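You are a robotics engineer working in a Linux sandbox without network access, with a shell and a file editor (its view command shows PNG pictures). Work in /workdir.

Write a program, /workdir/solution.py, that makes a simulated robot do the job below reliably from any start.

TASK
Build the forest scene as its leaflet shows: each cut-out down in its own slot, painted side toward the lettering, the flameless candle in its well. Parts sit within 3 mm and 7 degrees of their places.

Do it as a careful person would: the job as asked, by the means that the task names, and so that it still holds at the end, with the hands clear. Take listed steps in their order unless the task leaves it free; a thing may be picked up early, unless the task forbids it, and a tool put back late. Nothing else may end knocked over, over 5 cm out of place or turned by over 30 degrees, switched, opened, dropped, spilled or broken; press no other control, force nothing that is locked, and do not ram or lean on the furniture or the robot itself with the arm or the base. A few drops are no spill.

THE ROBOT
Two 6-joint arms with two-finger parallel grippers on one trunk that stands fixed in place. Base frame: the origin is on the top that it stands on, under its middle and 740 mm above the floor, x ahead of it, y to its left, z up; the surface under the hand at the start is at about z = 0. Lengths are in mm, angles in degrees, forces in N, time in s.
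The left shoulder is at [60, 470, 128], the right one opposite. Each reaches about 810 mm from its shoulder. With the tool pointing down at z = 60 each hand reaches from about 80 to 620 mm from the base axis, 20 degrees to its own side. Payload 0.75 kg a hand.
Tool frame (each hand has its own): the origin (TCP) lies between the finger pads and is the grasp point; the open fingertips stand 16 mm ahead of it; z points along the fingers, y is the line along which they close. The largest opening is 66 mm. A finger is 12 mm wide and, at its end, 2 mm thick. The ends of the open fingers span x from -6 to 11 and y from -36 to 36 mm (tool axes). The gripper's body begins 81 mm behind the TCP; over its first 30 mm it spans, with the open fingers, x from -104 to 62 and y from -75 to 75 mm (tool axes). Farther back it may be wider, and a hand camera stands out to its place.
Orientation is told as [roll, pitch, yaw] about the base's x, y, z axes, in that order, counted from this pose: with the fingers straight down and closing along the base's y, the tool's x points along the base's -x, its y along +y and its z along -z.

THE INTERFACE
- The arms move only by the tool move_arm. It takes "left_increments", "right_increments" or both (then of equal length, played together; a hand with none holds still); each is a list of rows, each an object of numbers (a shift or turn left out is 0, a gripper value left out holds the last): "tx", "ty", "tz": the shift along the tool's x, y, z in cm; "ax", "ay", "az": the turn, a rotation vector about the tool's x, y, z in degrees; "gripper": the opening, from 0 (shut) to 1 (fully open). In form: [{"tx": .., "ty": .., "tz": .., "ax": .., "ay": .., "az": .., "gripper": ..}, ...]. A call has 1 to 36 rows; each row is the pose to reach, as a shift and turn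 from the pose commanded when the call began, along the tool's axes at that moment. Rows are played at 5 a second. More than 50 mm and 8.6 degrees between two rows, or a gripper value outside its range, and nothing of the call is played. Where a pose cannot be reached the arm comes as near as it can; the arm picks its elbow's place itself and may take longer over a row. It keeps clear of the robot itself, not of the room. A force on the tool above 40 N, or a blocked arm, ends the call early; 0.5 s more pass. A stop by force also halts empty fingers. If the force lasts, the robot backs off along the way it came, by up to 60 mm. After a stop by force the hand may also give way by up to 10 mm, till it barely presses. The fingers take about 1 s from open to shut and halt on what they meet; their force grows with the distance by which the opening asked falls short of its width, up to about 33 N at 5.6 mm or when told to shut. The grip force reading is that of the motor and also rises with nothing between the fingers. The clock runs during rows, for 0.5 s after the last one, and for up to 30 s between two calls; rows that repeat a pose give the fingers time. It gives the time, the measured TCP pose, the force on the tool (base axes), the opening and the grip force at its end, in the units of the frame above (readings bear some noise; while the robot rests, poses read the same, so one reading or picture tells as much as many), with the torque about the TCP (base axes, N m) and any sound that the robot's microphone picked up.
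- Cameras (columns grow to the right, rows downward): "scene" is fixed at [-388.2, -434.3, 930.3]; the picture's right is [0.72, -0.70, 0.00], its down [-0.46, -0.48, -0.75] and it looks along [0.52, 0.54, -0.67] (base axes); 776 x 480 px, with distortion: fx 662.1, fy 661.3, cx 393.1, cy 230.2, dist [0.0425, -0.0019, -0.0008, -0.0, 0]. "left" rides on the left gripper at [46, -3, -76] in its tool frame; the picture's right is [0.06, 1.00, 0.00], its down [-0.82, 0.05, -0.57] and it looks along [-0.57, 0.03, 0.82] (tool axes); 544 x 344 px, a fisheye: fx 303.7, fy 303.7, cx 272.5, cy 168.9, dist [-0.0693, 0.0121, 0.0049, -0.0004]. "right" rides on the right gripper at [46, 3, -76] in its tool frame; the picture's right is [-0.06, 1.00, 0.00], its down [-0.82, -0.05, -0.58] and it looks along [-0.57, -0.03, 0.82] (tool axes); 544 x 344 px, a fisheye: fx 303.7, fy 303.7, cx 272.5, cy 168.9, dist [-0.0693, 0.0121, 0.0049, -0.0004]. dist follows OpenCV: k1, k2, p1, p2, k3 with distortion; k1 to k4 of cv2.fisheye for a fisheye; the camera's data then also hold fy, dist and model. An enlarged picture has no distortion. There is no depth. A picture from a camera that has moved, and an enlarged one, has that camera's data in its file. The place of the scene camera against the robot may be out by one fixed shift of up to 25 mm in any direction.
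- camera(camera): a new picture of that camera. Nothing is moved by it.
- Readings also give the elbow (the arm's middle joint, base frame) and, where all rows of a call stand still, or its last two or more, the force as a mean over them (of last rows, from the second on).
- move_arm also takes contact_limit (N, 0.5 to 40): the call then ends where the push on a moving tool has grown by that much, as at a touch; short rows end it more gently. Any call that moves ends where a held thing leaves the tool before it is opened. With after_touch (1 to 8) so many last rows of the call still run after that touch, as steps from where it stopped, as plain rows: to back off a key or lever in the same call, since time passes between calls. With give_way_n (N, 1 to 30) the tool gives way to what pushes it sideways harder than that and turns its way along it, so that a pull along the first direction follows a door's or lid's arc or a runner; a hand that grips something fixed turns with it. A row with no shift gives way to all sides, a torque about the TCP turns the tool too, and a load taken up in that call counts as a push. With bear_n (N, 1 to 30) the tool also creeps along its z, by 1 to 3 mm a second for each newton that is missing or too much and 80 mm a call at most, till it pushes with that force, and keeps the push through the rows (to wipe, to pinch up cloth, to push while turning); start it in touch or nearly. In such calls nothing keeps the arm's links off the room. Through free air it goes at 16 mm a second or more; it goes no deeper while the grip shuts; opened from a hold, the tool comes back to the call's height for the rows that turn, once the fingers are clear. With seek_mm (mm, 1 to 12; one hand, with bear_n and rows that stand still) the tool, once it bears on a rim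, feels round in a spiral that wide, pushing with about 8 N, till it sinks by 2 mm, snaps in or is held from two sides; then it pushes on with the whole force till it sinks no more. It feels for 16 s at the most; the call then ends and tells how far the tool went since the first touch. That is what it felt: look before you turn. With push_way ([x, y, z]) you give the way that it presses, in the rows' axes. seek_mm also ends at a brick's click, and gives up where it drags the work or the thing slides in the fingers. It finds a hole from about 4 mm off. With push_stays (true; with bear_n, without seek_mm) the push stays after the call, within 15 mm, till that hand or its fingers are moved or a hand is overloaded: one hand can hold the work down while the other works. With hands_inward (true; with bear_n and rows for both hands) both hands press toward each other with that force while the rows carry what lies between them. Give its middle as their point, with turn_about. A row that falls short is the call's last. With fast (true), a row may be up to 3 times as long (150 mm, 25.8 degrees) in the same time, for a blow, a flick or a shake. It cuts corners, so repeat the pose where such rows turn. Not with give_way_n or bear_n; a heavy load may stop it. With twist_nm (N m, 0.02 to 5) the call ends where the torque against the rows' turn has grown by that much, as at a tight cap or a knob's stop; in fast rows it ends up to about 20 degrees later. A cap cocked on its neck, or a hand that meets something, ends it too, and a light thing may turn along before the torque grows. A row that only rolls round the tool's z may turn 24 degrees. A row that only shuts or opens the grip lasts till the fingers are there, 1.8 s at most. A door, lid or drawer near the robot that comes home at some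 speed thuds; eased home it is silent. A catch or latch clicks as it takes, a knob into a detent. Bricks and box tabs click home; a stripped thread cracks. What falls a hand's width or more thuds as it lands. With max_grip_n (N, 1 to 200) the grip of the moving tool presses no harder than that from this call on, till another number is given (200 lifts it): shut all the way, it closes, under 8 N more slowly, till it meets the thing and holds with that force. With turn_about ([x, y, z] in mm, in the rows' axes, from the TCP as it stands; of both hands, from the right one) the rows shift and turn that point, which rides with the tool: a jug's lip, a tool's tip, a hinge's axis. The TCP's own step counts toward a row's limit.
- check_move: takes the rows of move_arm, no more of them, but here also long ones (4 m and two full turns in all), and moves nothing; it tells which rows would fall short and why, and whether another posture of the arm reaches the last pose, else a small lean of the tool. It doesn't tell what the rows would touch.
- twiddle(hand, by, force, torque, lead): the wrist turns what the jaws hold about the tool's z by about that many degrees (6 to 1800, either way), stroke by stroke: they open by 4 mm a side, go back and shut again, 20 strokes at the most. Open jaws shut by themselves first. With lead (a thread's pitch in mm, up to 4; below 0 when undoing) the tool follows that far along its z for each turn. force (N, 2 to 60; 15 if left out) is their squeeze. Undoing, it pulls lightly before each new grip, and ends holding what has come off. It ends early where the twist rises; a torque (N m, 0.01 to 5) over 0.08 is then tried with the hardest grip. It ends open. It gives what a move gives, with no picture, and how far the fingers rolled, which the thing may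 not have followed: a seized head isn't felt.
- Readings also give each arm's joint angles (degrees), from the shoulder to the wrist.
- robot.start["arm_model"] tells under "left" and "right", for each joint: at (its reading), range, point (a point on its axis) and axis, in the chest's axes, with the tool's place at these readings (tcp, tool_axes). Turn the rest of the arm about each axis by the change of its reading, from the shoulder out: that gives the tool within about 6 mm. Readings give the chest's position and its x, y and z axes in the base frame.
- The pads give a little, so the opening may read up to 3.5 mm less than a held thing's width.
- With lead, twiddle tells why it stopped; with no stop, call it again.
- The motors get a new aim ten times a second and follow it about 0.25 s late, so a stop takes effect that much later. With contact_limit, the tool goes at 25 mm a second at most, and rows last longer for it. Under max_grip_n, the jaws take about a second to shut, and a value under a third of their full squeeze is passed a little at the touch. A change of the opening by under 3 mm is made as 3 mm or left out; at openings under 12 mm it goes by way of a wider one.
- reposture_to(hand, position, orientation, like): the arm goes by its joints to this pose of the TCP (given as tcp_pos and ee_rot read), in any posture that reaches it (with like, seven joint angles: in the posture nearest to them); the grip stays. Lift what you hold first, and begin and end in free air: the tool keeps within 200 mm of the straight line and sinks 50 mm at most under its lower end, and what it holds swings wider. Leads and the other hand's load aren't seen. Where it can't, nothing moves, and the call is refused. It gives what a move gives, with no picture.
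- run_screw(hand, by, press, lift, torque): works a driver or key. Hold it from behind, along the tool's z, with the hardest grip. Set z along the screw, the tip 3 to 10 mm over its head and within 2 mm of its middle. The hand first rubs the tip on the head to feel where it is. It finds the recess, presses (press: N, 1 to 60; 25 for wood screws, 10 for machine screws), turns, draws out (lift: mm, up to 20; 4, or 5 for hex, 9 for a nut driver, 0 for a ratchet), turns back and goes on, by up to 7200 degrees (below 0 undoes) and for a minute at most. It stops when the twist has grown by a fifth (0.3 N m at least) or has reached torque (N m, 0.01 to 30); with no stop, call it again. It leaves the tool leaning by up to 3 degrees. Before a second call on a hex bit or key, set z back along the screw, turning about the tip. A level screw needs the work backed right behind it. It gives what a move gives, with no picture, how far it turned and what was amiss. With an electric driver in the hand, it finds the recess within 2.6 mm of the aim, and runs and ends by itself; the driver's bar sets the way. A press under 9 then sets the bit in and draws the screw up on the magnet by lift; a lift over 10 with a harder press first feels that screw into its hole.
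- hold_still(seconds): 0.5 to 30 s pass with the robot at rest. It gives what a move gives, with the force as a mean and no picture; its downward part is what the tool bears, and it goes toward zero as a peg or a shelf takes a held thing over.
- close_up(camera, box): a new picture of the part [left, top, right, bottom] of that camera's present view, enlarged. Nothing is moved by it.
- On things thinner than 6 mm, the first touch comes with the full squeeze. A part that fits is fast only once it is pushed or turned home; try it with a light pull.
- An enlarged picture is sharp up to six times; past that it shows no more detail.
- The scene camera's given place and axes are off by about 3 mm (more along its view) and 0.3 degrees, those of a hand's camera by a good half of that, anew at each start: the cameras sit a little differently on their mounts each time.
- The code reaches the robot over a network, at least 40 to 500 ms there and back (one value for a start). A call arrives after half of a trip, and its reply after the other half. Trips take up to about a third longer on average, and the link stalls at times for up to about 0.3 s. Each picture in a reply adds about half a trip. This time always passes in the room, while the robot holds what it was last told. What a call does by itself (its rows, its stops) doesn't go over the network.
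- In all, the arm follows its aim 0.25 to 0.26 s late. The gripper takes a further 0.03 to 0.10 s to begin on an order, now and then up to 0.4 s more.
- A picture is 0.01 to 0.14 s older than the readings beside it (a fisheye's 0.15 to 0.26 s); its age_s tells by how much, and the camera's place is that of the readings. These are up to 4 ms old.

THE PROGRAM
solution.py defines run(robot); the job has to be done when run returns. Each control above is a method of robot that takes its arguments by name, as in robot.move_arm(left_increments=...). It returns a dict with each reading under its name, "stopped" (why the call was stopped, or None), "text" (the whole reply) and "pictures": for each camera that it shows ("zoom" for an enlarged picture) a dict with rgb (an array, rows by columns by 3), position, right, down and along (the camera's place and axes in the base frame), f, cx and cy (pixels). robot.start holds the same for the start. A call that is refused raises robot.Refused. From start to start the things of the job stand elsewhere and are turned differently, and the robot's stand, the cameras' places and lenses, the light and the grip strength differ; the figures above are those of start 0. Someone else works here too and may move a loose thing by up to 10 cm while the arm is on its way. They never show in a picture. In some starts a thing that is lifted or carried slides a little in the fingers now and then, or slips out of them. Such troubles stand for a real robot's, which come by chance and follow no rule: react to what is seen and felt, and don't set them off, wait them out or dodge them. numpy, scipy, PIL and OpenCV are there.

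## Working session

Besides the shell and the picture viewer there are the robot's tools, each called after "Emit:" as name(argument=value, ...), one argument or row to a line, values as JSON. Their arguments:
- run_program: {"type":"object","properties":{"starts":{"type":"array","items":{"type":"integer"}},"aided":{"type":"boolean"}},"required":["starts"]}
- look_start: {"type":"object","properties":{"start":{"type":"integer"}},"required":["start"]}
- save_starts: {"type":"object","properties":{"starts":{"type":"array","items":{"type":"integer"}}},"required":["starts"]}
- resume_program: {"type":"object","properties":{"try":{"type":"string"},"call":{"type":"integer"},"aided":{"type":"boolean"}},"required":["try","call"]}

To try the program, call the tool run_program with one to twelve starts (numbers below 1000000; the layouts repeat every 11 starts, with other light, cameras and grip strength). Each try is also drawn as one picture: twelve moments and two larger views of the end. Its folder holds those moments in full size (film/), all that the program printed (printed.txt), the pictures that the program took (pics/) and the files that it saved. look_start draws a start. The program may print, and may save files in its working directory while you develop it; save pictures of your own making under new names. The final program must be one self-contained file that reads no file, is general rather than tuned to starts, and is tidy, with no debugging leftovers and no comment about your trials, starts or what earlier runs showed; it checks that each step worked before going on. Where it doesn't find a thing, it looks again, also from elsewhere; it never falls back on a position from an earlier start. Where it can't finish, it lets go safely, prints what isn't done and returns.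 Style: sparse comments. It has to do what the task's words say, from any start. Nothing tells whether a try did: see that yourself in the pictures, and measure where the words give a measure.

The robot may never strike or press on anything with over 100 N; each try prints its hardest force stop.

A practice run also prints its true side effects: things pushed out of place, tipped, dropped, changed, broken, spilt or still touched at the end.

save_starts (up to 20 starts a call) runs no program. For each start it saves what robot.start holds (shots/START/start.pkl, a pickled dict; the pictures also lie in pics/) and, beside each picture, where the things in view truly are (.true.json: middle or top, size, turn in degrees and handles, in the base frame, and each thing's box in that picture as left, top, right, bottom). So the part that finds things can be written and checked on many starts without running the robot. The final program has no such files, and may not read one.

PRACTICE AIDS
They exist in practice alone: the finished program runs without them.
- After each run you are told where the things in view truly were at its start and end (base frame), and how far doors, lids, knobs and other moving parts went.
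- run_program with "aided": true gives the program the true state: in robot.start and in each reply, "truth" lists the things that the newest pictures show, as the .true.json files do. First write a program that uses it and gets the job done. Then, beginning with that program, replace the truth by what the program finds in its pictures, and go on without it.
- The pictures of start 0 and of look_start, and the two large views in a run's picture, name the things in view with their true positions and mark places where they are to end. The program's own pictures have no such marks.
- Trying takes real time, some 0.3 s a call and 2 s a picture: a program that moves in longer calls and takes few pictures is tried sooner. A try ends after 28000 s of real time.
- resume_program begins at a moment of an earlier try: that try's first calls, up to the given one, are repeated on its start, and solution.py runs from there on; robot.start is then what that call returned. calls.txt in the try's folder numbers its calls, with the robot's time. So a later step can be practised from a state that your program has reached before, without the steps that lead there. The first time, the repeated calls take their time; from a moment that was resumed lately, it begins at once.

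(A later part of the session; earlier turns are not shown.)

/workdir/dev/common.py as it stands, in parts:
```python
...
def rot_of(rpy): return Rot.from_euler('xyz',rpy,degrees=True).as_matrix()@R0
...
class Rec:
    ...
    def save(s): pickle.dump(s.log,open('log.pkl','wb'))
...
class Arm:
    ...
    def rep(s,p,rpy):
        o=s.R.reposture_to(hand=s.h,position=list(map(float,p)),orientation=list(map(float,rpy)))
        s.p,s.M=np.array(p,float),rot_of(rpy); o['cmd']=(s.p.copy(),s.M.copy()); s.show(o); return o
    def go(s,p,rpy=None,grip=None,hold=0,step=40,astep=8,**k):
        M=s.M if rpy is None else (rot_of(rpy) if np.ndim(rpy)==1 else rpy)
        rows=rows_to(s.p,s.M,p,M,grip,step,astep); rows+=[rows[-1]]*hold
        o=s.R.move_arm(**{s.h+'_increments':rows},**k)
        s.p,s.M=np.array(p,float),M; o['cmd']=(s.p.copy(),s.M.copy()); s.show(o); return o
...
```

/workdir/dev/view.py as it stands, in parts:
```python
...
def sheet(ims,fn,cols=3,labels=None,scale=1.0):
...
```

View /tmp/a.png

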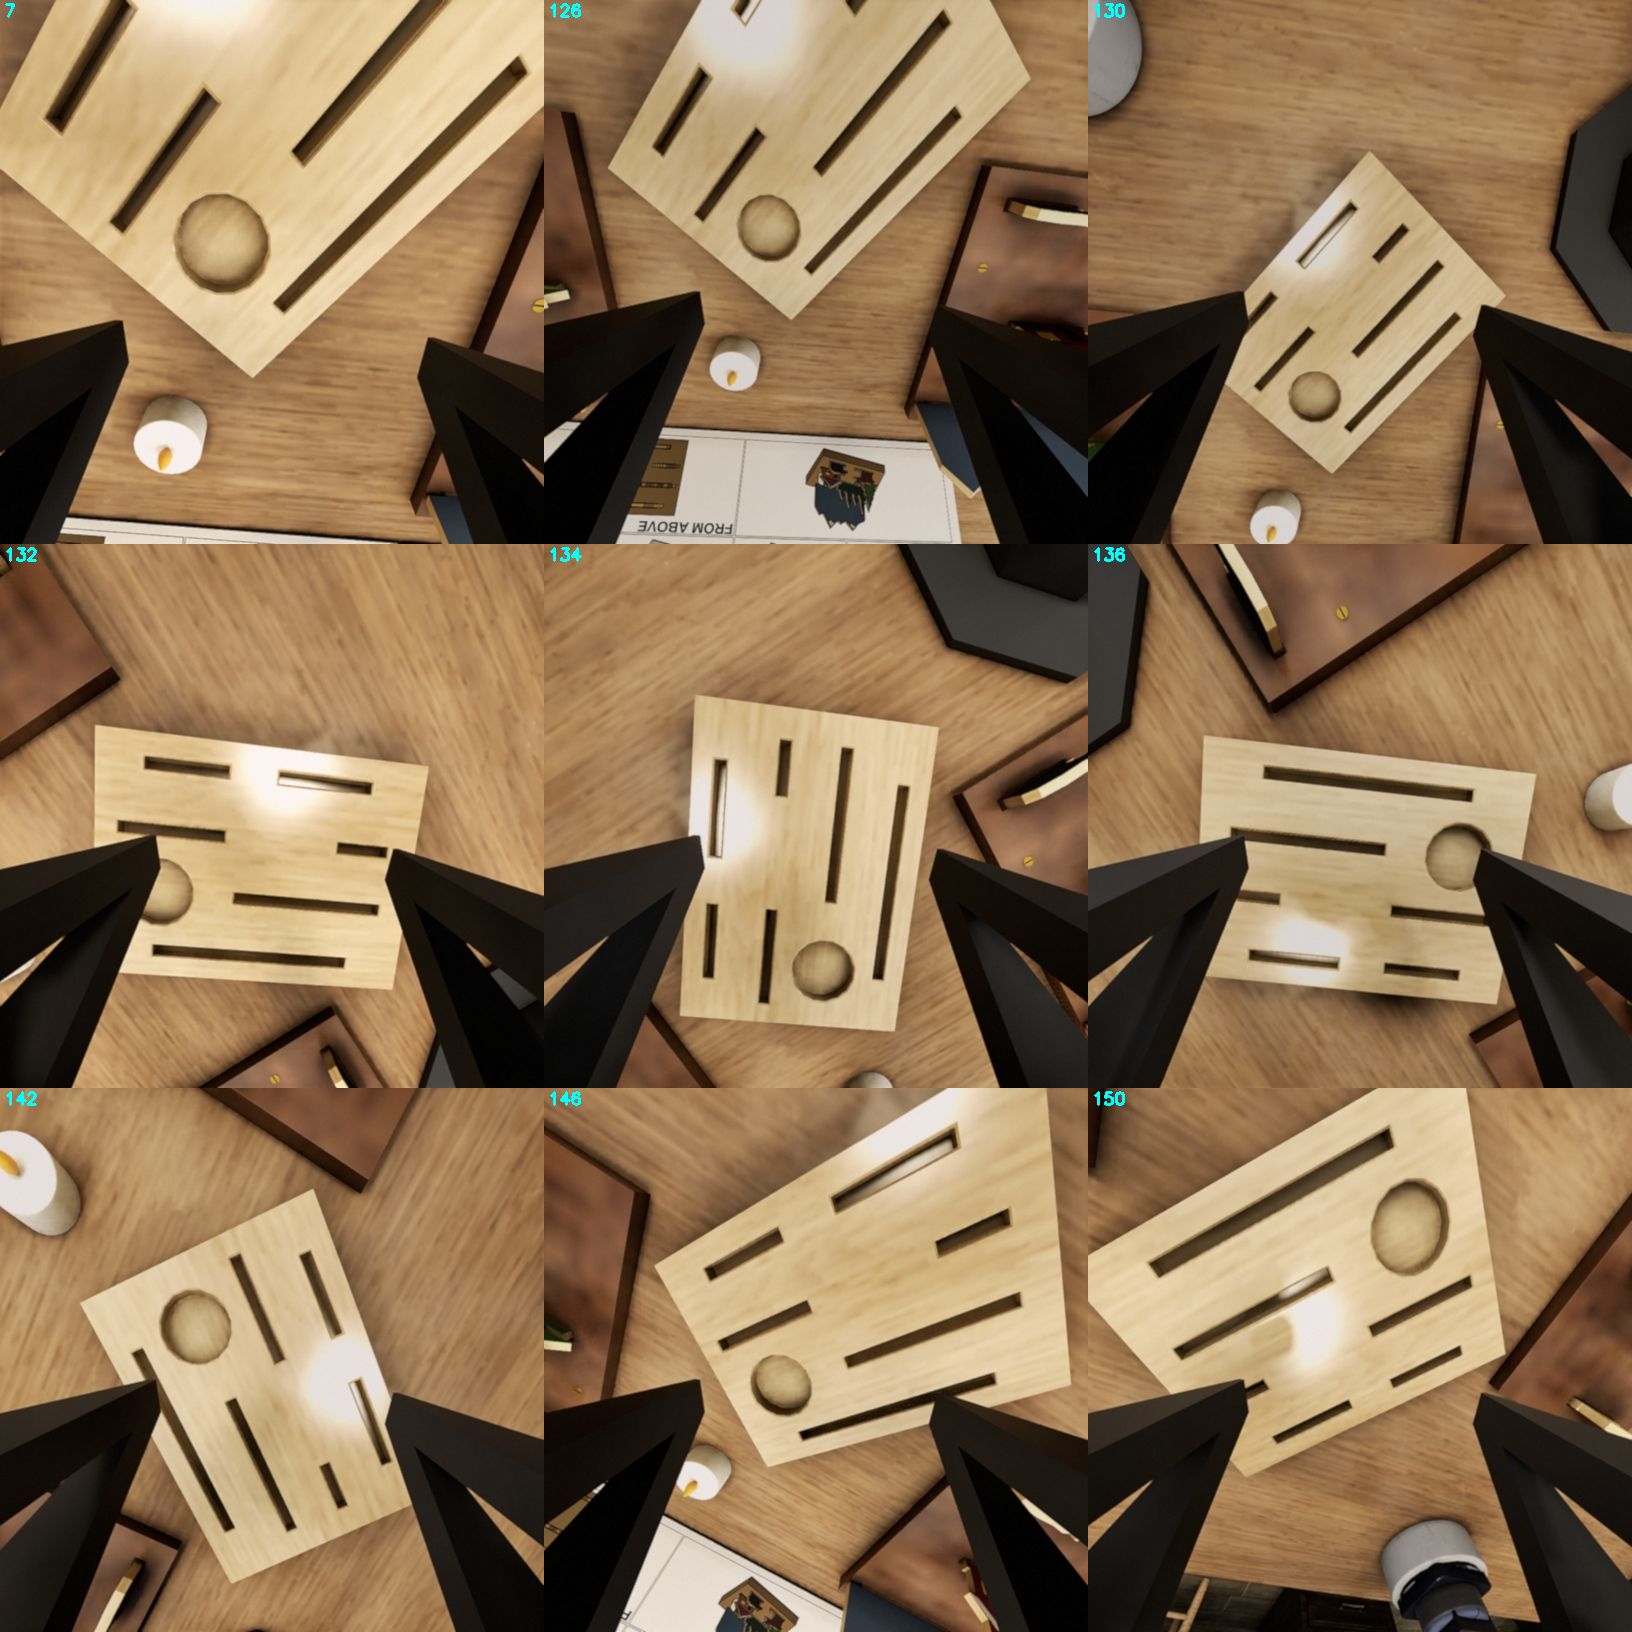

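```bash
cd /workdir; cat >> dev/common.py <<'EOF'
def project(c,P):
    P=np.atleast_2d(P)-c['position']; x=P@c['right']; y=P@c['down']; z=P@c['along']
    if c.get('model')=='fisheye':
        r=np.hypot(x,y)+1e-12; t=np.arctan2(r,z); k=c['dist']
        s=t*(1+k[0]*t**2+k[1]*t**4+k[2]*t**6+k[3]*t**8)/r; u,v=x*s,y*s
    else:
        u,v=x/z,y/z
        if 'dist' in c:
            k=c['dist']; r2=u*u+v*v; s=1+k[0]*r2+k[1]*r2*r2+k[4]*r2**3
            u,v=u*s+2*k[2]*u*v+k[3]*(r2+2*u*u), v*s+k[2]*(r2+2*v*v)+2*k[3]*u*v
    return np.c_[c['cx']+c['f']*u,c['cy']+c.get('fy',c['f'])*v]
def box_at(c,P,rad,mn=0):
    u=project(c,P)[0]; r=max(mn,rad*c['f']/np.linalg.norm(np.array(P)-c['position']))
    H,W=c['rgb'].shape[:2]
    return [float(max(0,u[0]-r)),float(max(0,u[1]-r)),float(min(W,u[0]+r)),float(min(H,u[1]+r))]
EOF
cat dev/common.py > solution.py; cat >> solution.py <<'EOF'
def run(robot):
    R=Rec(robot)
    try:
        T={t['name'].split()[0]:np.array(t['centre']) for t in robot.start['truth']}
        sc=robot.start['pictures']['scene']
        for n,r in [('mountain',85),('forest',65),('fir',65),('cabin',50),('moose',50),('bear',45),('flameless',40),('slotted',100)]:
            R.close_up(camera='scene',box=box_at(sc,T[n],r))
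        L=Arm(R,'left')
        L.rep([240,212,250],[0,0,0])
        def shots(pts):
            c=R.camera(camera='left')['pictures']['left']
            for P,r in pts:
                try: R.close_up(camera='left',box=box_at(c,P,r))
                except Exception as e: print(e)
        def look(P,d,rpy):
            M=rot_of(rpy); a=M@[-0.33,0,0.944]
            L.go(np.array(P)-a*d-M@[46,-3,-76],rpy,hold=1)
        B=T['slotted']+[0,0,15]; M=Rot.from_euler('z',-38,degrees=True).as_matrix()
        look(B,260,[0,19,-38]); shots([(B,125)]+[(B+M@[a,b,0],62) for a in (-48,48) for b in (-35,35)])
        look(T['flameless'],200,[0,-10,0]); shots([(T['flameless'],45)])
        for y,names in [(400,['bear','cabin','mountain']),(0,['moose','fir','forest'])]:
            C=np.array([290,y,18.])
            L.go([290,y+(60 if y==0 else -20),260],[0,0,0])
            if y==400:
                look(C,340,[0,19,0]); shots([(C,150)]+[(T[n],55) for n in names])
                look(C,330,[0,19,90]); shots([(C,150)]+[(T[n],55) for n in names])
                L.go([290,380,260],[0,0,0])
                look(T['bear'],200,[0,-20,20]); shots([(T['bear'],45),(T['cabin'],55),(T['mountain'],95)])
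            else:
                look(C,330,[0,10,-40]); shots([(C,150)]+[(T[n],60) for n in names])
                look(C,330,[0,0,-90]); shots([(C,150)]+[(T[n],60) for n in names])
                look(T['moose'],220,[0,-20,-30]); shots([(T['moose'],50),(T['fir'],65),(T['forest'],75)])
            L.go([250,212,260],[0,0,0])
        L.go([177,212,110],[0,30,-38])
        for g in (1,0.6,0.3,0.09,0):
            L.go(L.p,grip=g,hold=4); R.camera(camera='left'); R.close_up(camera='left',box=[150,60,395,240] if g>0.5 else [215,90,330,200])
    finally:
        R.save()
EOF
```

```text
(no output)
```

Emit:
run_program(
  starts=[4],
  aided=true,
)

```text
start 4: the program ran to its end; ended at 61 s after 74 calls; force stops 0; side effects: none; picture: runs/004_start4/film.png
truly, at the start (base frame, mm): slotted scene base middle [177.0, 212.0, 15.0], turned -38.0 degrees; mountain cut-out middle [375.0, 400.0, 77.0], turned -90.0 degrees; forest cut-out middle [375.0, 0.0, 58.0], turned -90.0 degrees; fir cut-out middle [290.0, 30.0, 59.0], turned -90.0 degrees; cabin cut-out middle [290.0, 415.0, 45.0], turned -90.0 degrees; moose cut-out middle [205.0, -22.0, 41.0], turned -90.0 degrees; bear cut-out middle [205.0, 372.0, 30.0], turned -90.0 degrees; flameless candle middle [347.0, 166.0, 23.0], turned -108.0 degrees; brass thumb nut middle [250.0, -441.0, 124.0], turned -69.0 degrees; clamping flange middle [250.0, -441.0, 109.0], turned -90.0 degrees; tan bristle ring middle [250.0, -440.0, 94.0], turned -90.0 degrees; buff middle [250.0, -440.0, 76.0], turned -90.0 degrees; black bristle ring middle [250.0, -441.0, 58.0], turned -90.0 degrees; black bristle ring middle [250.0, -441.0, 40.0], turned -90.0 degrees; brushroll stand middle [250.0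, -441.0, 65.0], turned -90.0 degrees; brushroll leaflet middle [544.0, -300.0, 133.0], turned -90.0 degrees
truly, at the end (base frame, mm): slotted scene base middle [177.0, 212.0, 15.0], turned -38.0 degrees; mountain cut-out middle [375.0, 400.0, 77.0], turned -90.0 degrees; forest cut-out middle [375.0, 0.0, 58.0], turned -90.0 degrees; fir cut-out middle [290.0, 30.0, 59.0], turned -90.0 degrees; cabin cut-out middle [290.0, 415.0, 45.0], turned -90.0 degrees; moose cut-out middle [205.0, -22.0, 41.0], turned -90.0 degrees; bear cut-out middle [205.0, 372.0, 30.0], turned -90.0 degrees; flameless candle middle [347.0, 166.0, 23.0], turned -108.0 degrees; brass thumb nut middle [250.0, -441.0, 124.0], turned -69.0 degrees; clamping flange middle [250.0, -441.0, 109.0], turned -90.0 degrees; tan bristle ring middle [250.0, -440.0, 94.0], turned -90.0 degrees; buff middle [250.0, -440.0, 76.0], turned -90.0 degrees; black bristle ring middle [250.0, -441.0, 58.0], turned -90.0 degrees; black bristle ring middle [250.0, -441.0, 40.0], turned -90.0 degrees; brushroll stand middle [250.0, -441.0, 65.0], turned -90.0 degrees; brushroll leaflet middle [544.0, -300.0, 133.0], turned -90.0 degrees
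9 left [240. 212. 250.] -> [241.5, 212.7, 248.7] [0.3, 0.1, 0.0] [2.9, -3.3, 6.9] 66.0 None 4.6
10 left [192.7 203.6 203.2] -> [194.6, 202.3, 202.7] [0.0, 18.4, -37.6] [1.1, -0.1, 4.6] 66.0 None 6.8
17 left [307.7 169.  130.6] -> [306.8, 168.6, 131.2] [0.2, -9.7, -0.1] [1.4, -1.5, 5.7] 66.0 None 10.9
20 left [290. 380. 260.] -> [293.8, 379.5, 251.4] [1.1, 1.5, -0.2] [0.4, -0.6, -7.9] 66.0 None 13.7
21 left [307.2 403.  271.2] -> [306.5, 402.9, 268.6] [0.3, 19.3, -0.1] [-12.9, 1.5, -8.8] 66.0 None 15.2
27 left [287.  417.2 261.2] -> [290.1, 416.6, 255.8] [1.4, 19.1, 89.8] [11.9, 0.2, 6.8] 66.0 None 20.3
33 left [290. 380. 260.] -> [287.5, 380.9, 256.1] [0.2, 1.2, 0.6] [-2.9, 3.0, -2.9] 66.0 None 25.3
34 left [150.1 355.2 129.2] -> [148.2, 355.7, 129.7] [0.6, -20.0, 19.6] [1.8, -8.1, 4.3] 66.0 None 27.2
39 left [250. 212. 260.] -> [245.6, 215.8, 256.3] [0.6, 0.0, -0.1] [-7.9, 8.4, -9.0] 66.0 None 30.5
40 left [290.  60. 260.] -> [292.2, 62.7, 253.7] [0.8, 0.2, -0.2] [-10.5, 19.2, -12.3] 66.0 None 32.0
41 left [275.8  15.8 260.9] -> [283.0, 33.1, 253.6] [1.3, 6.6, -24.1] [-7.2, 13.9, -6.1] 66.0 None 33.8
47 left [293.   62.9 253.5] -> [285.6, 79.9, 233.6] [3.0, 0.6, -74.6] [10.6, -20.8, 9.1] 66.0 None 37.9
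53 left [145.8  15.6 155.6] -> [160.8, 1.1, 139.9] [0.8, -23.5, -14.9] [0.4, 15.6, -2.5] 66.0 None 42.1
58 left [250. 212. 260.] -> [208.9, 209.9, 242.9] [-0.8, -3.3, 15.3] [5.7, -12.2, 4.7] 66.0 None 45.6
59 left [177. 212. 110.] -> [146.5, 193.9, 99.7] [0.8, 25.7, -21.7] [4.1, -2.1, 7.1] 66.0 None 47.7
60 left [177. 212. 110.] -> [145.9, 193.8, 98.9] [0.8, 25.9, -21.8] [2.4, -1.4, 6.0] 66.0 None 49.4
63 left [177. 212. 110.] -> [145.2, 193.6, 97.7] [1.0, 26.1, -21.9] [-0.4, 1.7, 4.0] 40.1 None 52.3
66 left [177. 212. 110.] -> [144.9, 193.4, 97.8] [0.9, 26.1, -22.1] [0.3, -0.7, 5.3] 19.9 None 55.0
69 left [177. 212. 110.] -> [144.8, 193.4, 97.5] [0.9, 26.2, -22.1] [-1.1, 4.1, 2.0] 6.0 None 57.7
72 left [177. 212. 110.] -> [144.4, 193.4, 97.7] [0.8, 26.2, -22.2] [0.5, -0.4, 4.1] 0.0 None 60.5
```

```bash
cd /workdir; cat > /tmp/t.py <<'EOF'
import sys; sys.path.insert(0,'/workdir/dev')
from common import *; from view import *
log=pickle.load(open('/workdir/runs/004_start4/log.pkl','rb'))
Z=lambda i:list(log[i][2]['pictures'].values())[0]['rgb']
ids=list(range(1,9)); sheet([Z(i) for i in ids],'/tmp/a.png',2,ids,0.9)
ids=[19,23,24,29,30,36,37,38,43]; sheet([Z(i) for i in ids],'/tmp/b.png',3,ids)
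print([l for l in log[41][2]['text'].split('\n') if 'reach' in l])
EOF
python3 /tmp/t.py
```

```text
['left hand out of reach, approached as far as the arm can: row 4 (row 4: joint 5 at its end (1 is at the shoulder); short by 3.0 mm and 2.0 degrees)']
```

View /tmp/a.png

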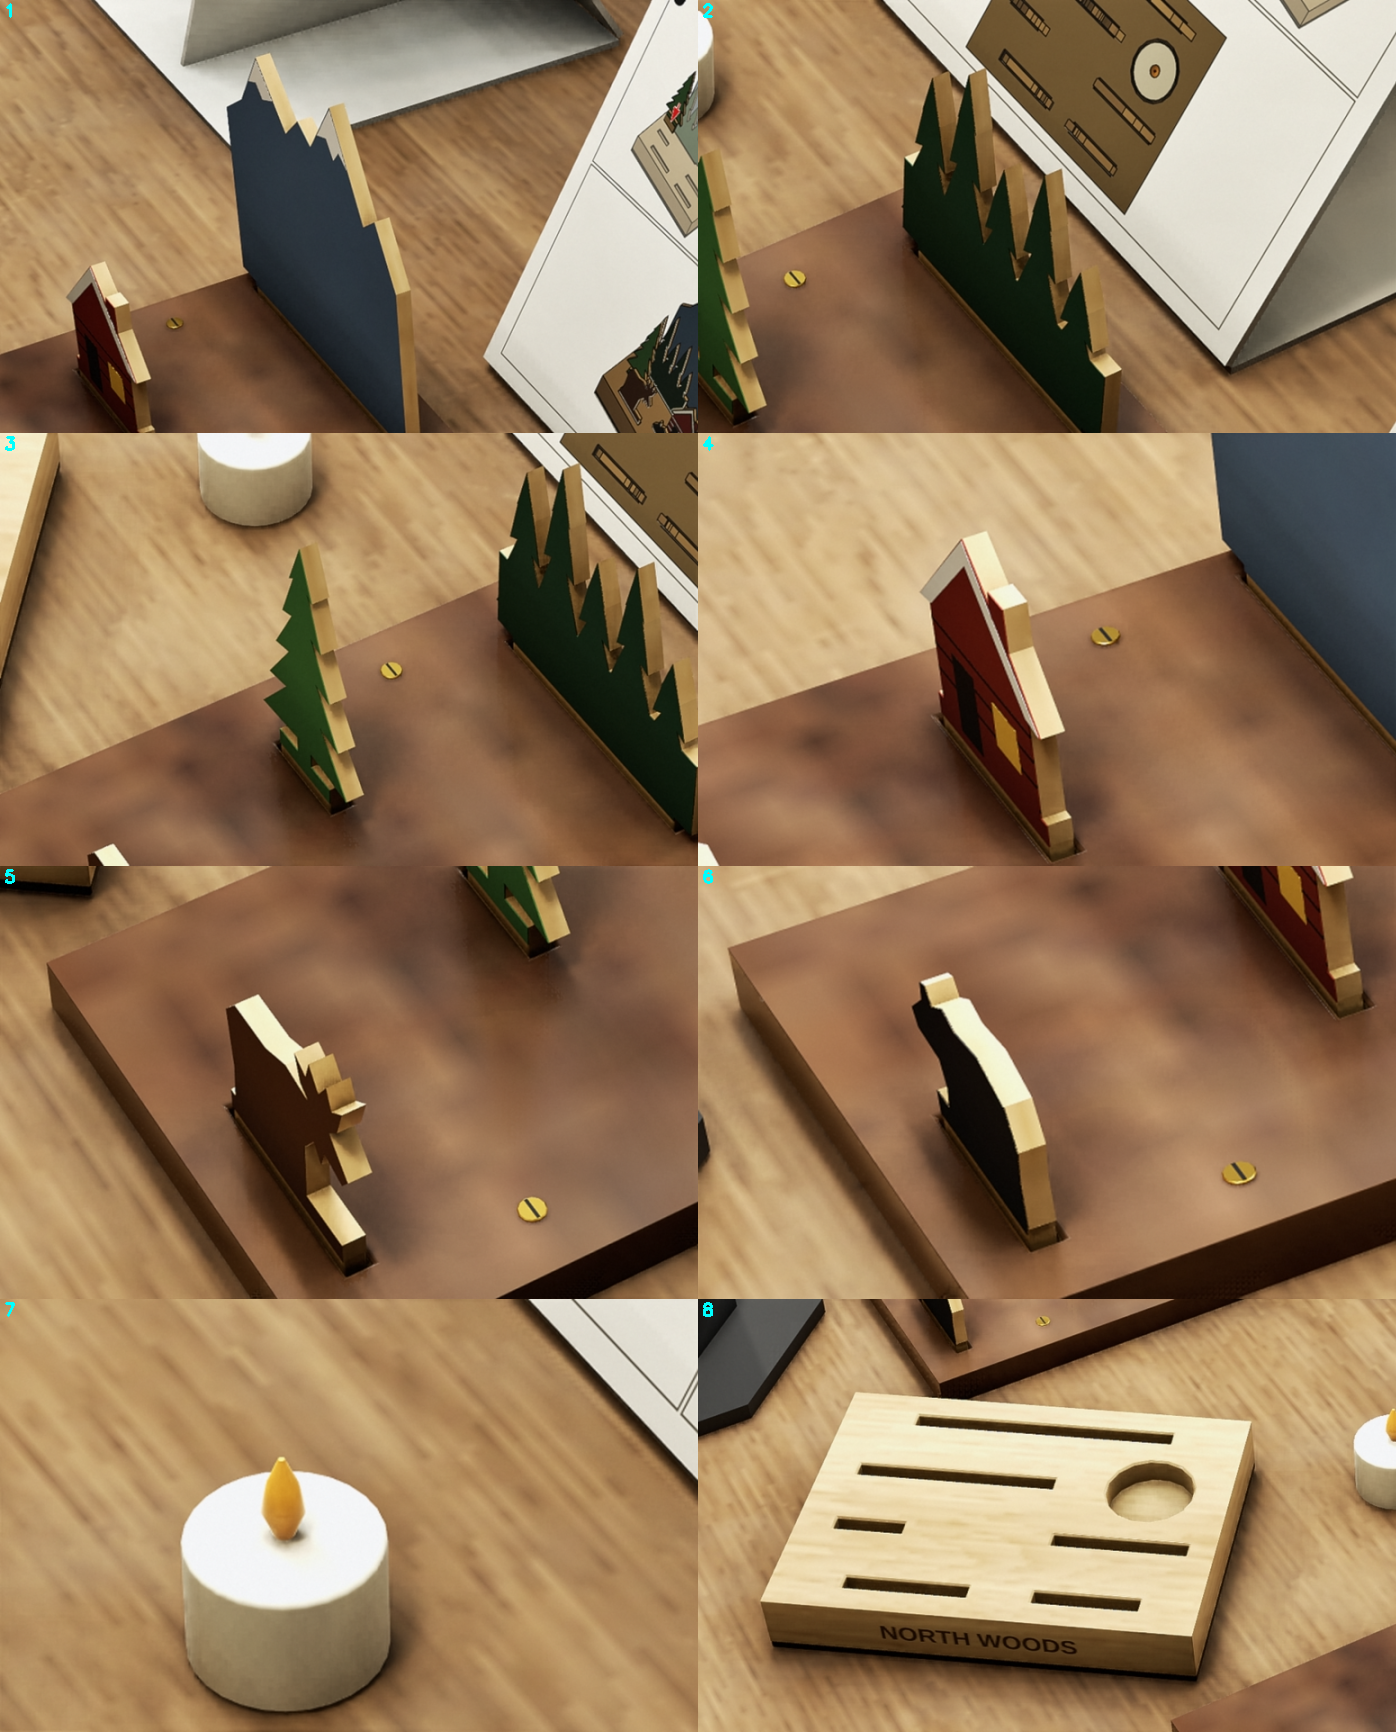

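View /tmp/b.png

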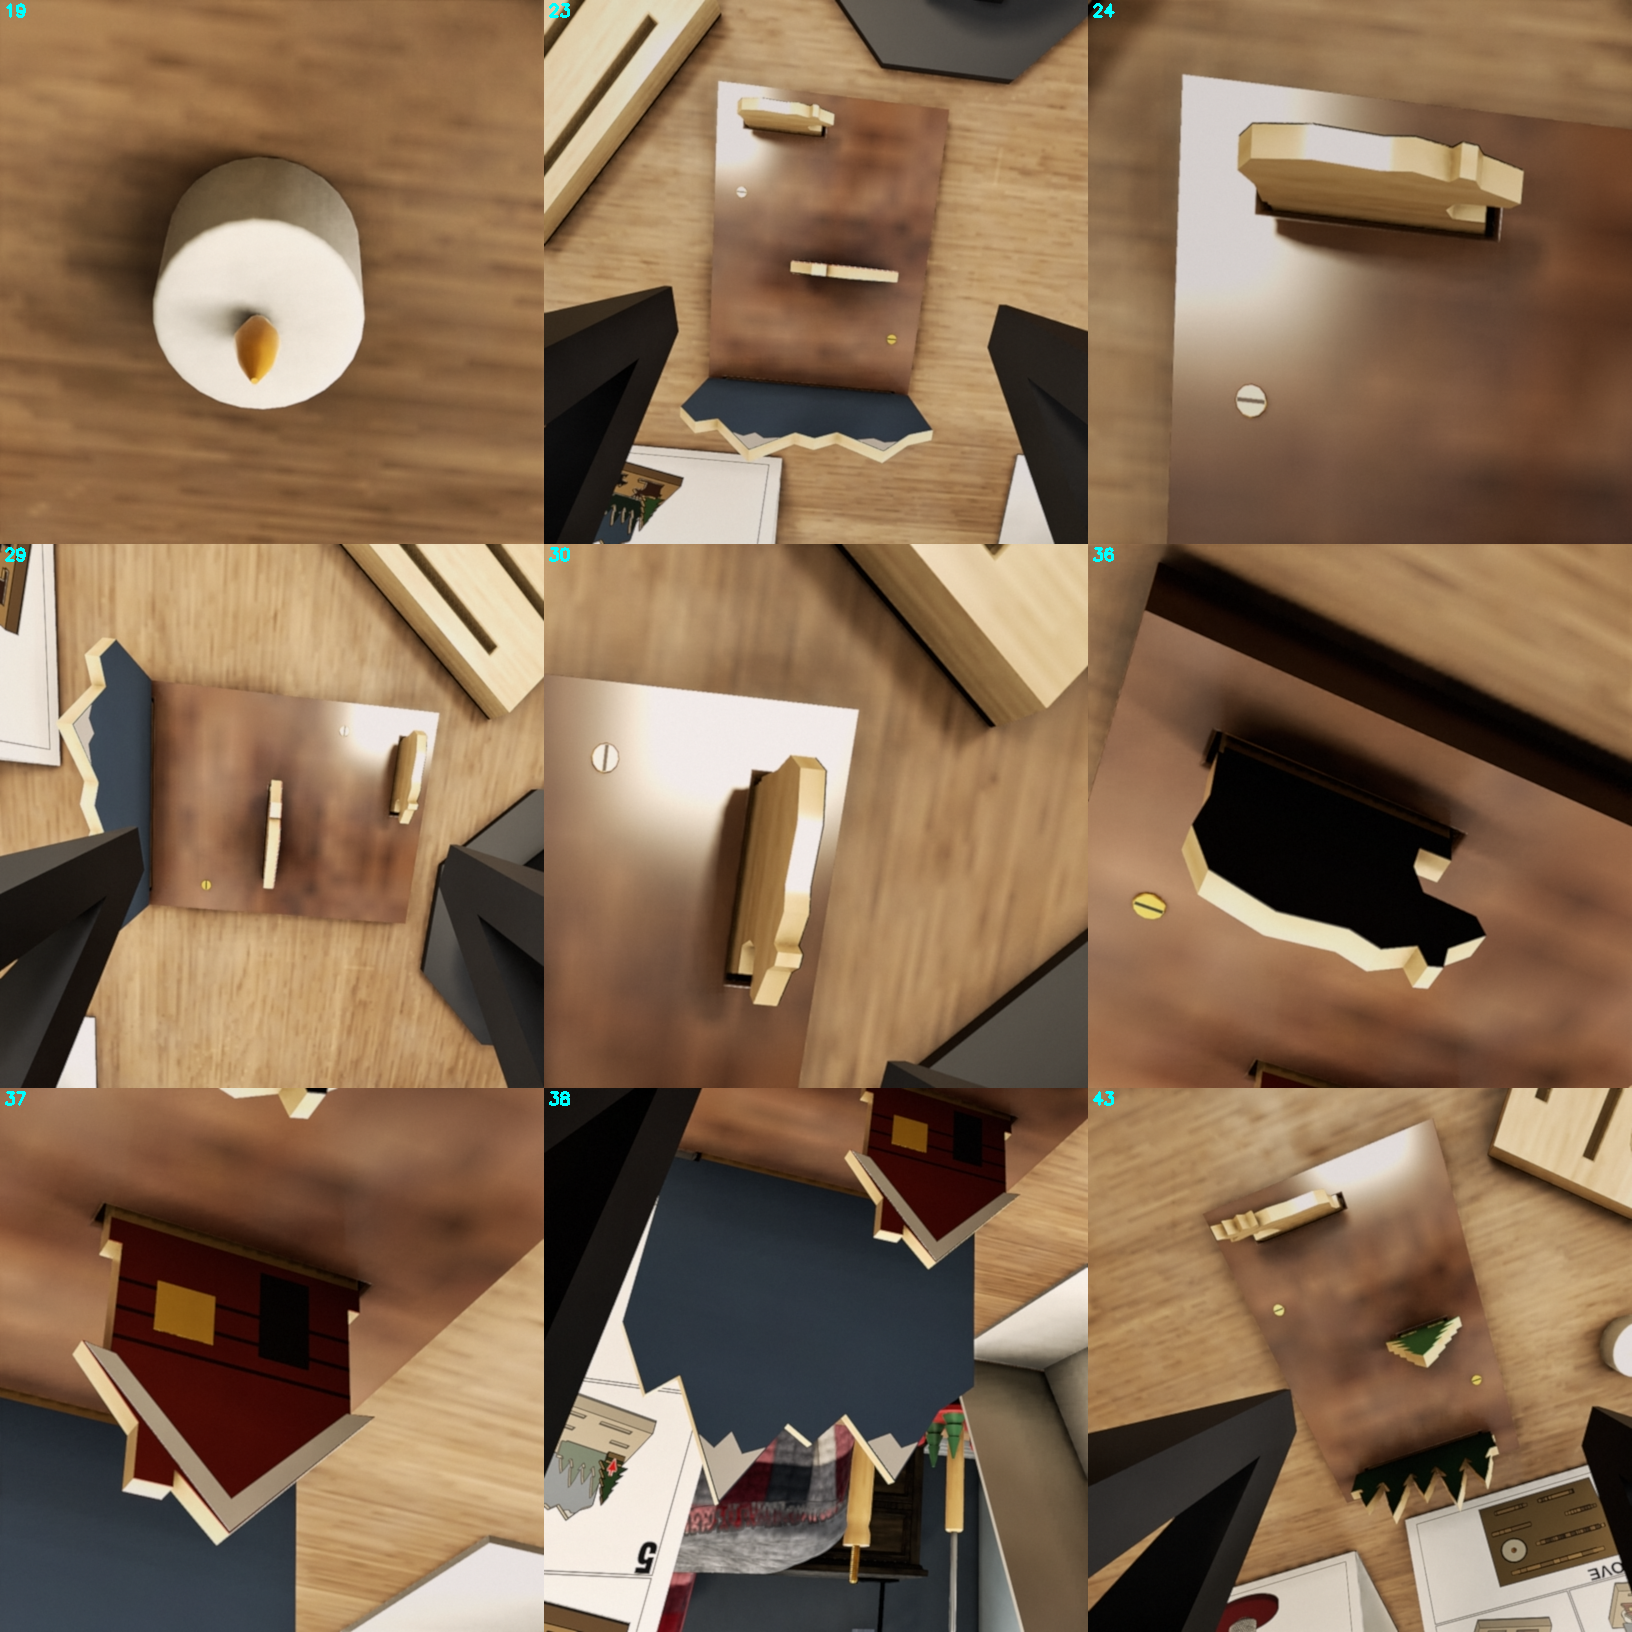

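```bash
cd /workdir; cat > dev/geo.py <<'EOF'
import sys; sys.path.insert(0,'/workdir/dev')
from common import *; from view import *
from scipy.ndimage import map_coordinates, gaussian_filter
from scipy.optimize import least_squares
np.set_printoptions(precision=2,suppress=True,linewidth=200)
def load(n): return pickle.load(open(f'/workdir/runs/{n}/log.pkl','rb'))
def pic(log,i): return list(log[i][2]['pictures'].values())[0]
def T_of(R,p):
    T=np.eye(4); T[:3,:3]=R; T[:3,3]=p; return T
def Tv(v): return T_of(Rot.from_rotvec(v[3:]).as_matrix(),v[:3])
def app(T,P): return np.asarray(P,float)@T[:3,:3].T+T[:3,3]
def Tyaw(p,yaw): return T_of(Rot.from_euler('z',yaw,degrees=True).as_matrix(),p)
def pnp(c,T,P,U):
    r=least_squares(lambda v:(project(c,app(T@Tv(v),P))-np.array(U)).ravel(),np.zeros(6),x_scale=[1,1,1,.01,.01,.01])
    return T@Tv(r.x)
def refine(cs,T,segs,ranges=(4,2,1,1),verbose=True):
    P=[];D=[]
    for a,b in segs:
        a,b=np.array(a,float),np.array(b,float); L=np.linalg.norm(b-a); n=max(2,int(L/1.5))
        for t in (np.arange(n)+.5)/n: P.append(a+(b-a)*t); D.append((b-a)/L)
    P=np.array(P);D=np.array(D)
    for rg in ranges:
        obs=[]
        for c in cs:
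            im=gaussian_filter(c['rgb'].astype(float),(1,1,0)); H,W=im.shape[:2]
            u=project(c,app(T,P)); t=project(c,app(T,P+D*.1))-u; t/=np.linalg.norm(t,axis=1)[:,None]; n=np.c_[-t[:,1],t[:,0]]
            sc=c['f']/np.linalg.norm(T[:3,3]-c['position']); r=max(3,int(rg*sc))
            s=np.arange(-r,r+.1,.5); q=u[:,None]+n[:,None]*s[None,:,None]
            ok=(q.min((1,2))>2)&(q[...,0].max(1)<W-2)&(q[...,1].max(1)<H-2)
            v=np.stack([map_coordinates(im[...,k],[q[...,1]-OFF,q[...,0]-OFF],order=1) for k in range(3)],-1)
            g=np.linalg.norm(np.gradient(v,axis=1),axis=2); k=g[:,1:-1].argmax(1)+1; i=np.arange(len(k))
            a,b,d=g[i,k-1],g[i,k],g[i,k+1]; off=s[k]+.5*np.clip(.5*(a-d)/(a-2*b+d-1e-9),-1,1)
            ok&=b>2
            obs.append((c,P[ok],(u+n*off[:,None])[ok],n[ok],sc))
        f=lambda v:np.concatenate([((project(c,app(T@Tv(v),p))-u)*n).sum(1)/sc for c,p,u,n,sc in obs if len(p)])
        r=least_squares(f,np.zeros(6),x_scale=[1,1,1,.01,.01,.01],loss='cauchy',f_scale=rg*.1); T=T@Tv(r.x)
    if verbose: print('n',len(r.fun),'med',np.median(abs(r.fun)).round(3),'in',(abs(r.fun)<.25).mean().round(2))
    return T
OFF=0.0
def rectify(cs,T,x0,x1,y0,y1,res=8,plane='xy',w=0):
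    X,Y=np.meshgrid(np.arange(x0,x1,1/res),np.arange(y1,y0,-1/res))
    P=np.c_[X.ravel(),Y.ravel(),np.full(X.size,w)]
    if plane=='xz': P=P[:,[0,2,1]]
    out=np.zeros(X.shape+(3,),np.uint8)
    for c in cs:
        u=(project(c,app(T,P))-OFF).astype(np.float32); H,W=c['rgb'].shape[:2]
        m=((u>1).all(1)&(u[:,0]<W-2)&(u[:,1]<H-2)).reshape(X.shape)
        o=cv2.remap(c['rgb'],u[:,0].reshape(X.shape),u[:,1].reshape(X.shape),cv2.INTER_CUBIC); out[m]=o[m]
    return out
def grid(im,x0,y1,res,step=10,col=(0,255,255)):
    im=im.copy(); ov=im.copy(); H,W=im.shape[:2]
    for x in np.arange(np.ceil(x0/step)*step,x0+W/res,step):
        u=int(round((x-x0)*res)); cv2.line(ov,(u,0),(u,H),col,1); cv2.putText(im,str(int(x)),(u+1,12),0,.4,col,1);cv2.putText(ov,str(int(x)),(u+1,12),0,.4,col,1)
    for y in np.arange(np.floor(y1/step)*step,y1-H/res,-step):
        v=int(round((y1-y)*res)); cv2.line(ov,(0,v),(W,v),col,1); cv2.putText(im,str(int(y)),(1,v-2),0,.4,col,1);cv2.putText(ov,str(int(y)),(1,v-2),0,.4,col,1)
    return cv2.addWeighted(im,.55,ov,.45,0)
def loop(pts): return [(pts[i],pts[(i+1)%len(pts)]) for i in range(len(pts))]
def rect(x0,x1,y0,y1,z=0): return loop([(x0,y0,z),(x1,y0,z),(x1,y1,z),(x0,y1,z)])
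def show(T): return f'{T[:3,3]} rpy {Rot.from_matrix(T[:3,:3]).as_euler("xyz",degrees=True)}'
EOF
cat > /tmp/t.py <<'EOF'
import sys; sys.path.insert(0,'/workdir/dev')
from geo import *
log=load('004_start4')
c=pic(log,12); T=Tyaw([177,212,30],-38)
im=c['rgb'].copy()
print(project(c,app(T,[(-95,-70,0),(95,-70,0),(95,70,0),(-95,70,0)])))
sheet([pic(log,i)['rgb'] for i in (12,13,64,70,71,74)],'/tmp/a.png',3)
EOF
python3 /tmp/t.py
```

```text
[[148.64  46.78]
 [155.82 402.79]
 [376.47 414.88]
 [422.89  69.74]]
```

View /tmp/a.png

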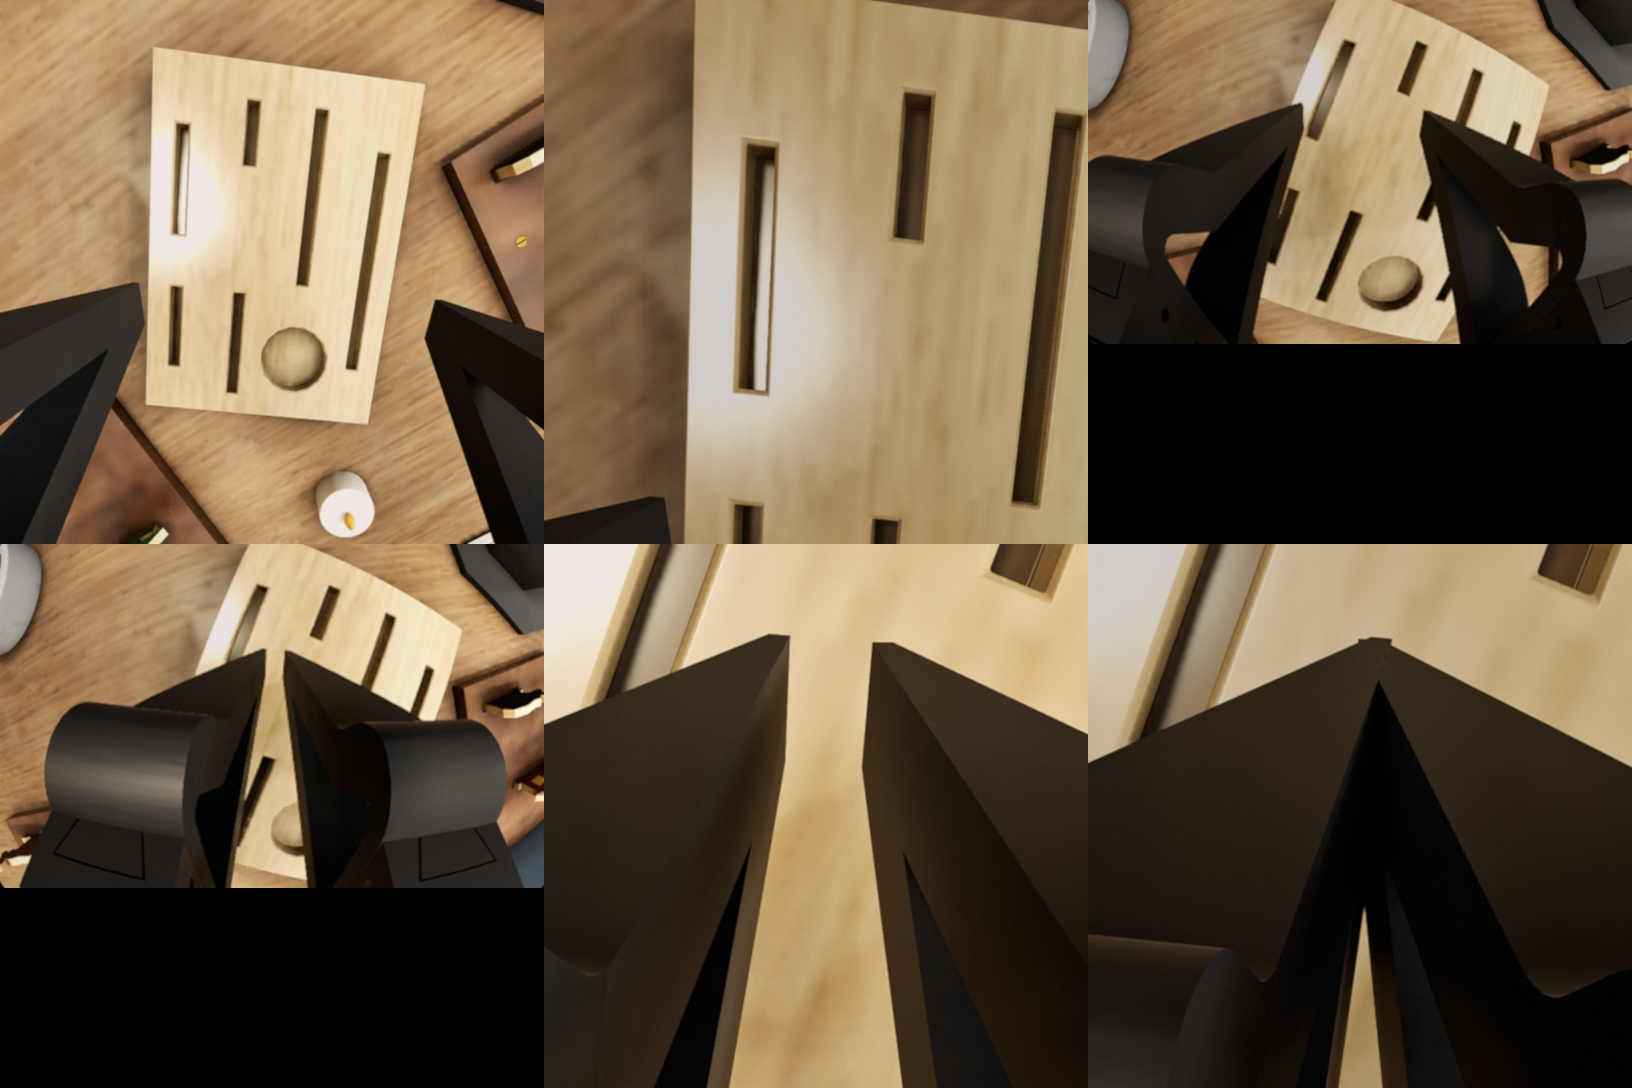

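```bash
cd /workdir; cat > /tmp/t.py <<'EOF'
import sys; sys.path.insert(0,'/workdir/dev')
import geo
from geo import *
log=load('004_start4')
c=pic(log,12); T0=Tyaw([177,212,30],-38)
C=[(-95,-70,0),(95,-70,0),(95,70,0),(-95,70,0)]
T=pnp(c,T0,C,[(154,47),(146,404),(368,423),(425,85)])
for off in (0,0.5):
    geo.OFF=off
    for ids in ([12],[13,14,15,16]):
        T1=refine([pic(log,i) for i in ids],T,rect(-95,95,-70,70),(2,1,1)); print(off,ids,show(T1))
    T2=refine([pic(log,11)],T,rect(-95,95,-70,70),(2,1,1)); print(off,'fish',show(T2))
im=rectify([pic(log,i) for i in (12,16,15,14,13)],T1,-100,100,-75,75,8)
cv2.imwrite('/tmp/a.png',grid(im,-100,75,8)[:,:,::-1]); pickle.dump(T1,open('/tmp/Tb.pkl','wb'))
EOF
python3 /tmp/t.py
```

```text
n 438 med 0.028 in 1.0
0 [12] [178.26 208.91  31.63] rpy [ -0.67  -0.77 -40.37]
n 520 med 0.04 in 0.99
0 [13, 14, 15, 16] [178.41 208.94  31.53] rpy [ -0.71  -0.75 -40.36]
n 323 med 0.075 in 0.88
0 fish [177.66 208.9   31.89] rpy [ -0.83  -0.78 -40.38]
n 438 med 0.032 in 0.99
0.5 [12] [178.65 209.    31.77] rpy [ -0.69  -0.78 -40.36]
n 521 med 0.042 in 0.98
0.5 [13, 14, 15, 16] [178.58 208.97  31.58] rpy [ -0.7   -0.74 -40.35]
n 324 med 0.075 in 0.88
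0.5 fish [178.29 209.04  31.9 ] rpy [ -0.81  -0.84 -40.38]
```

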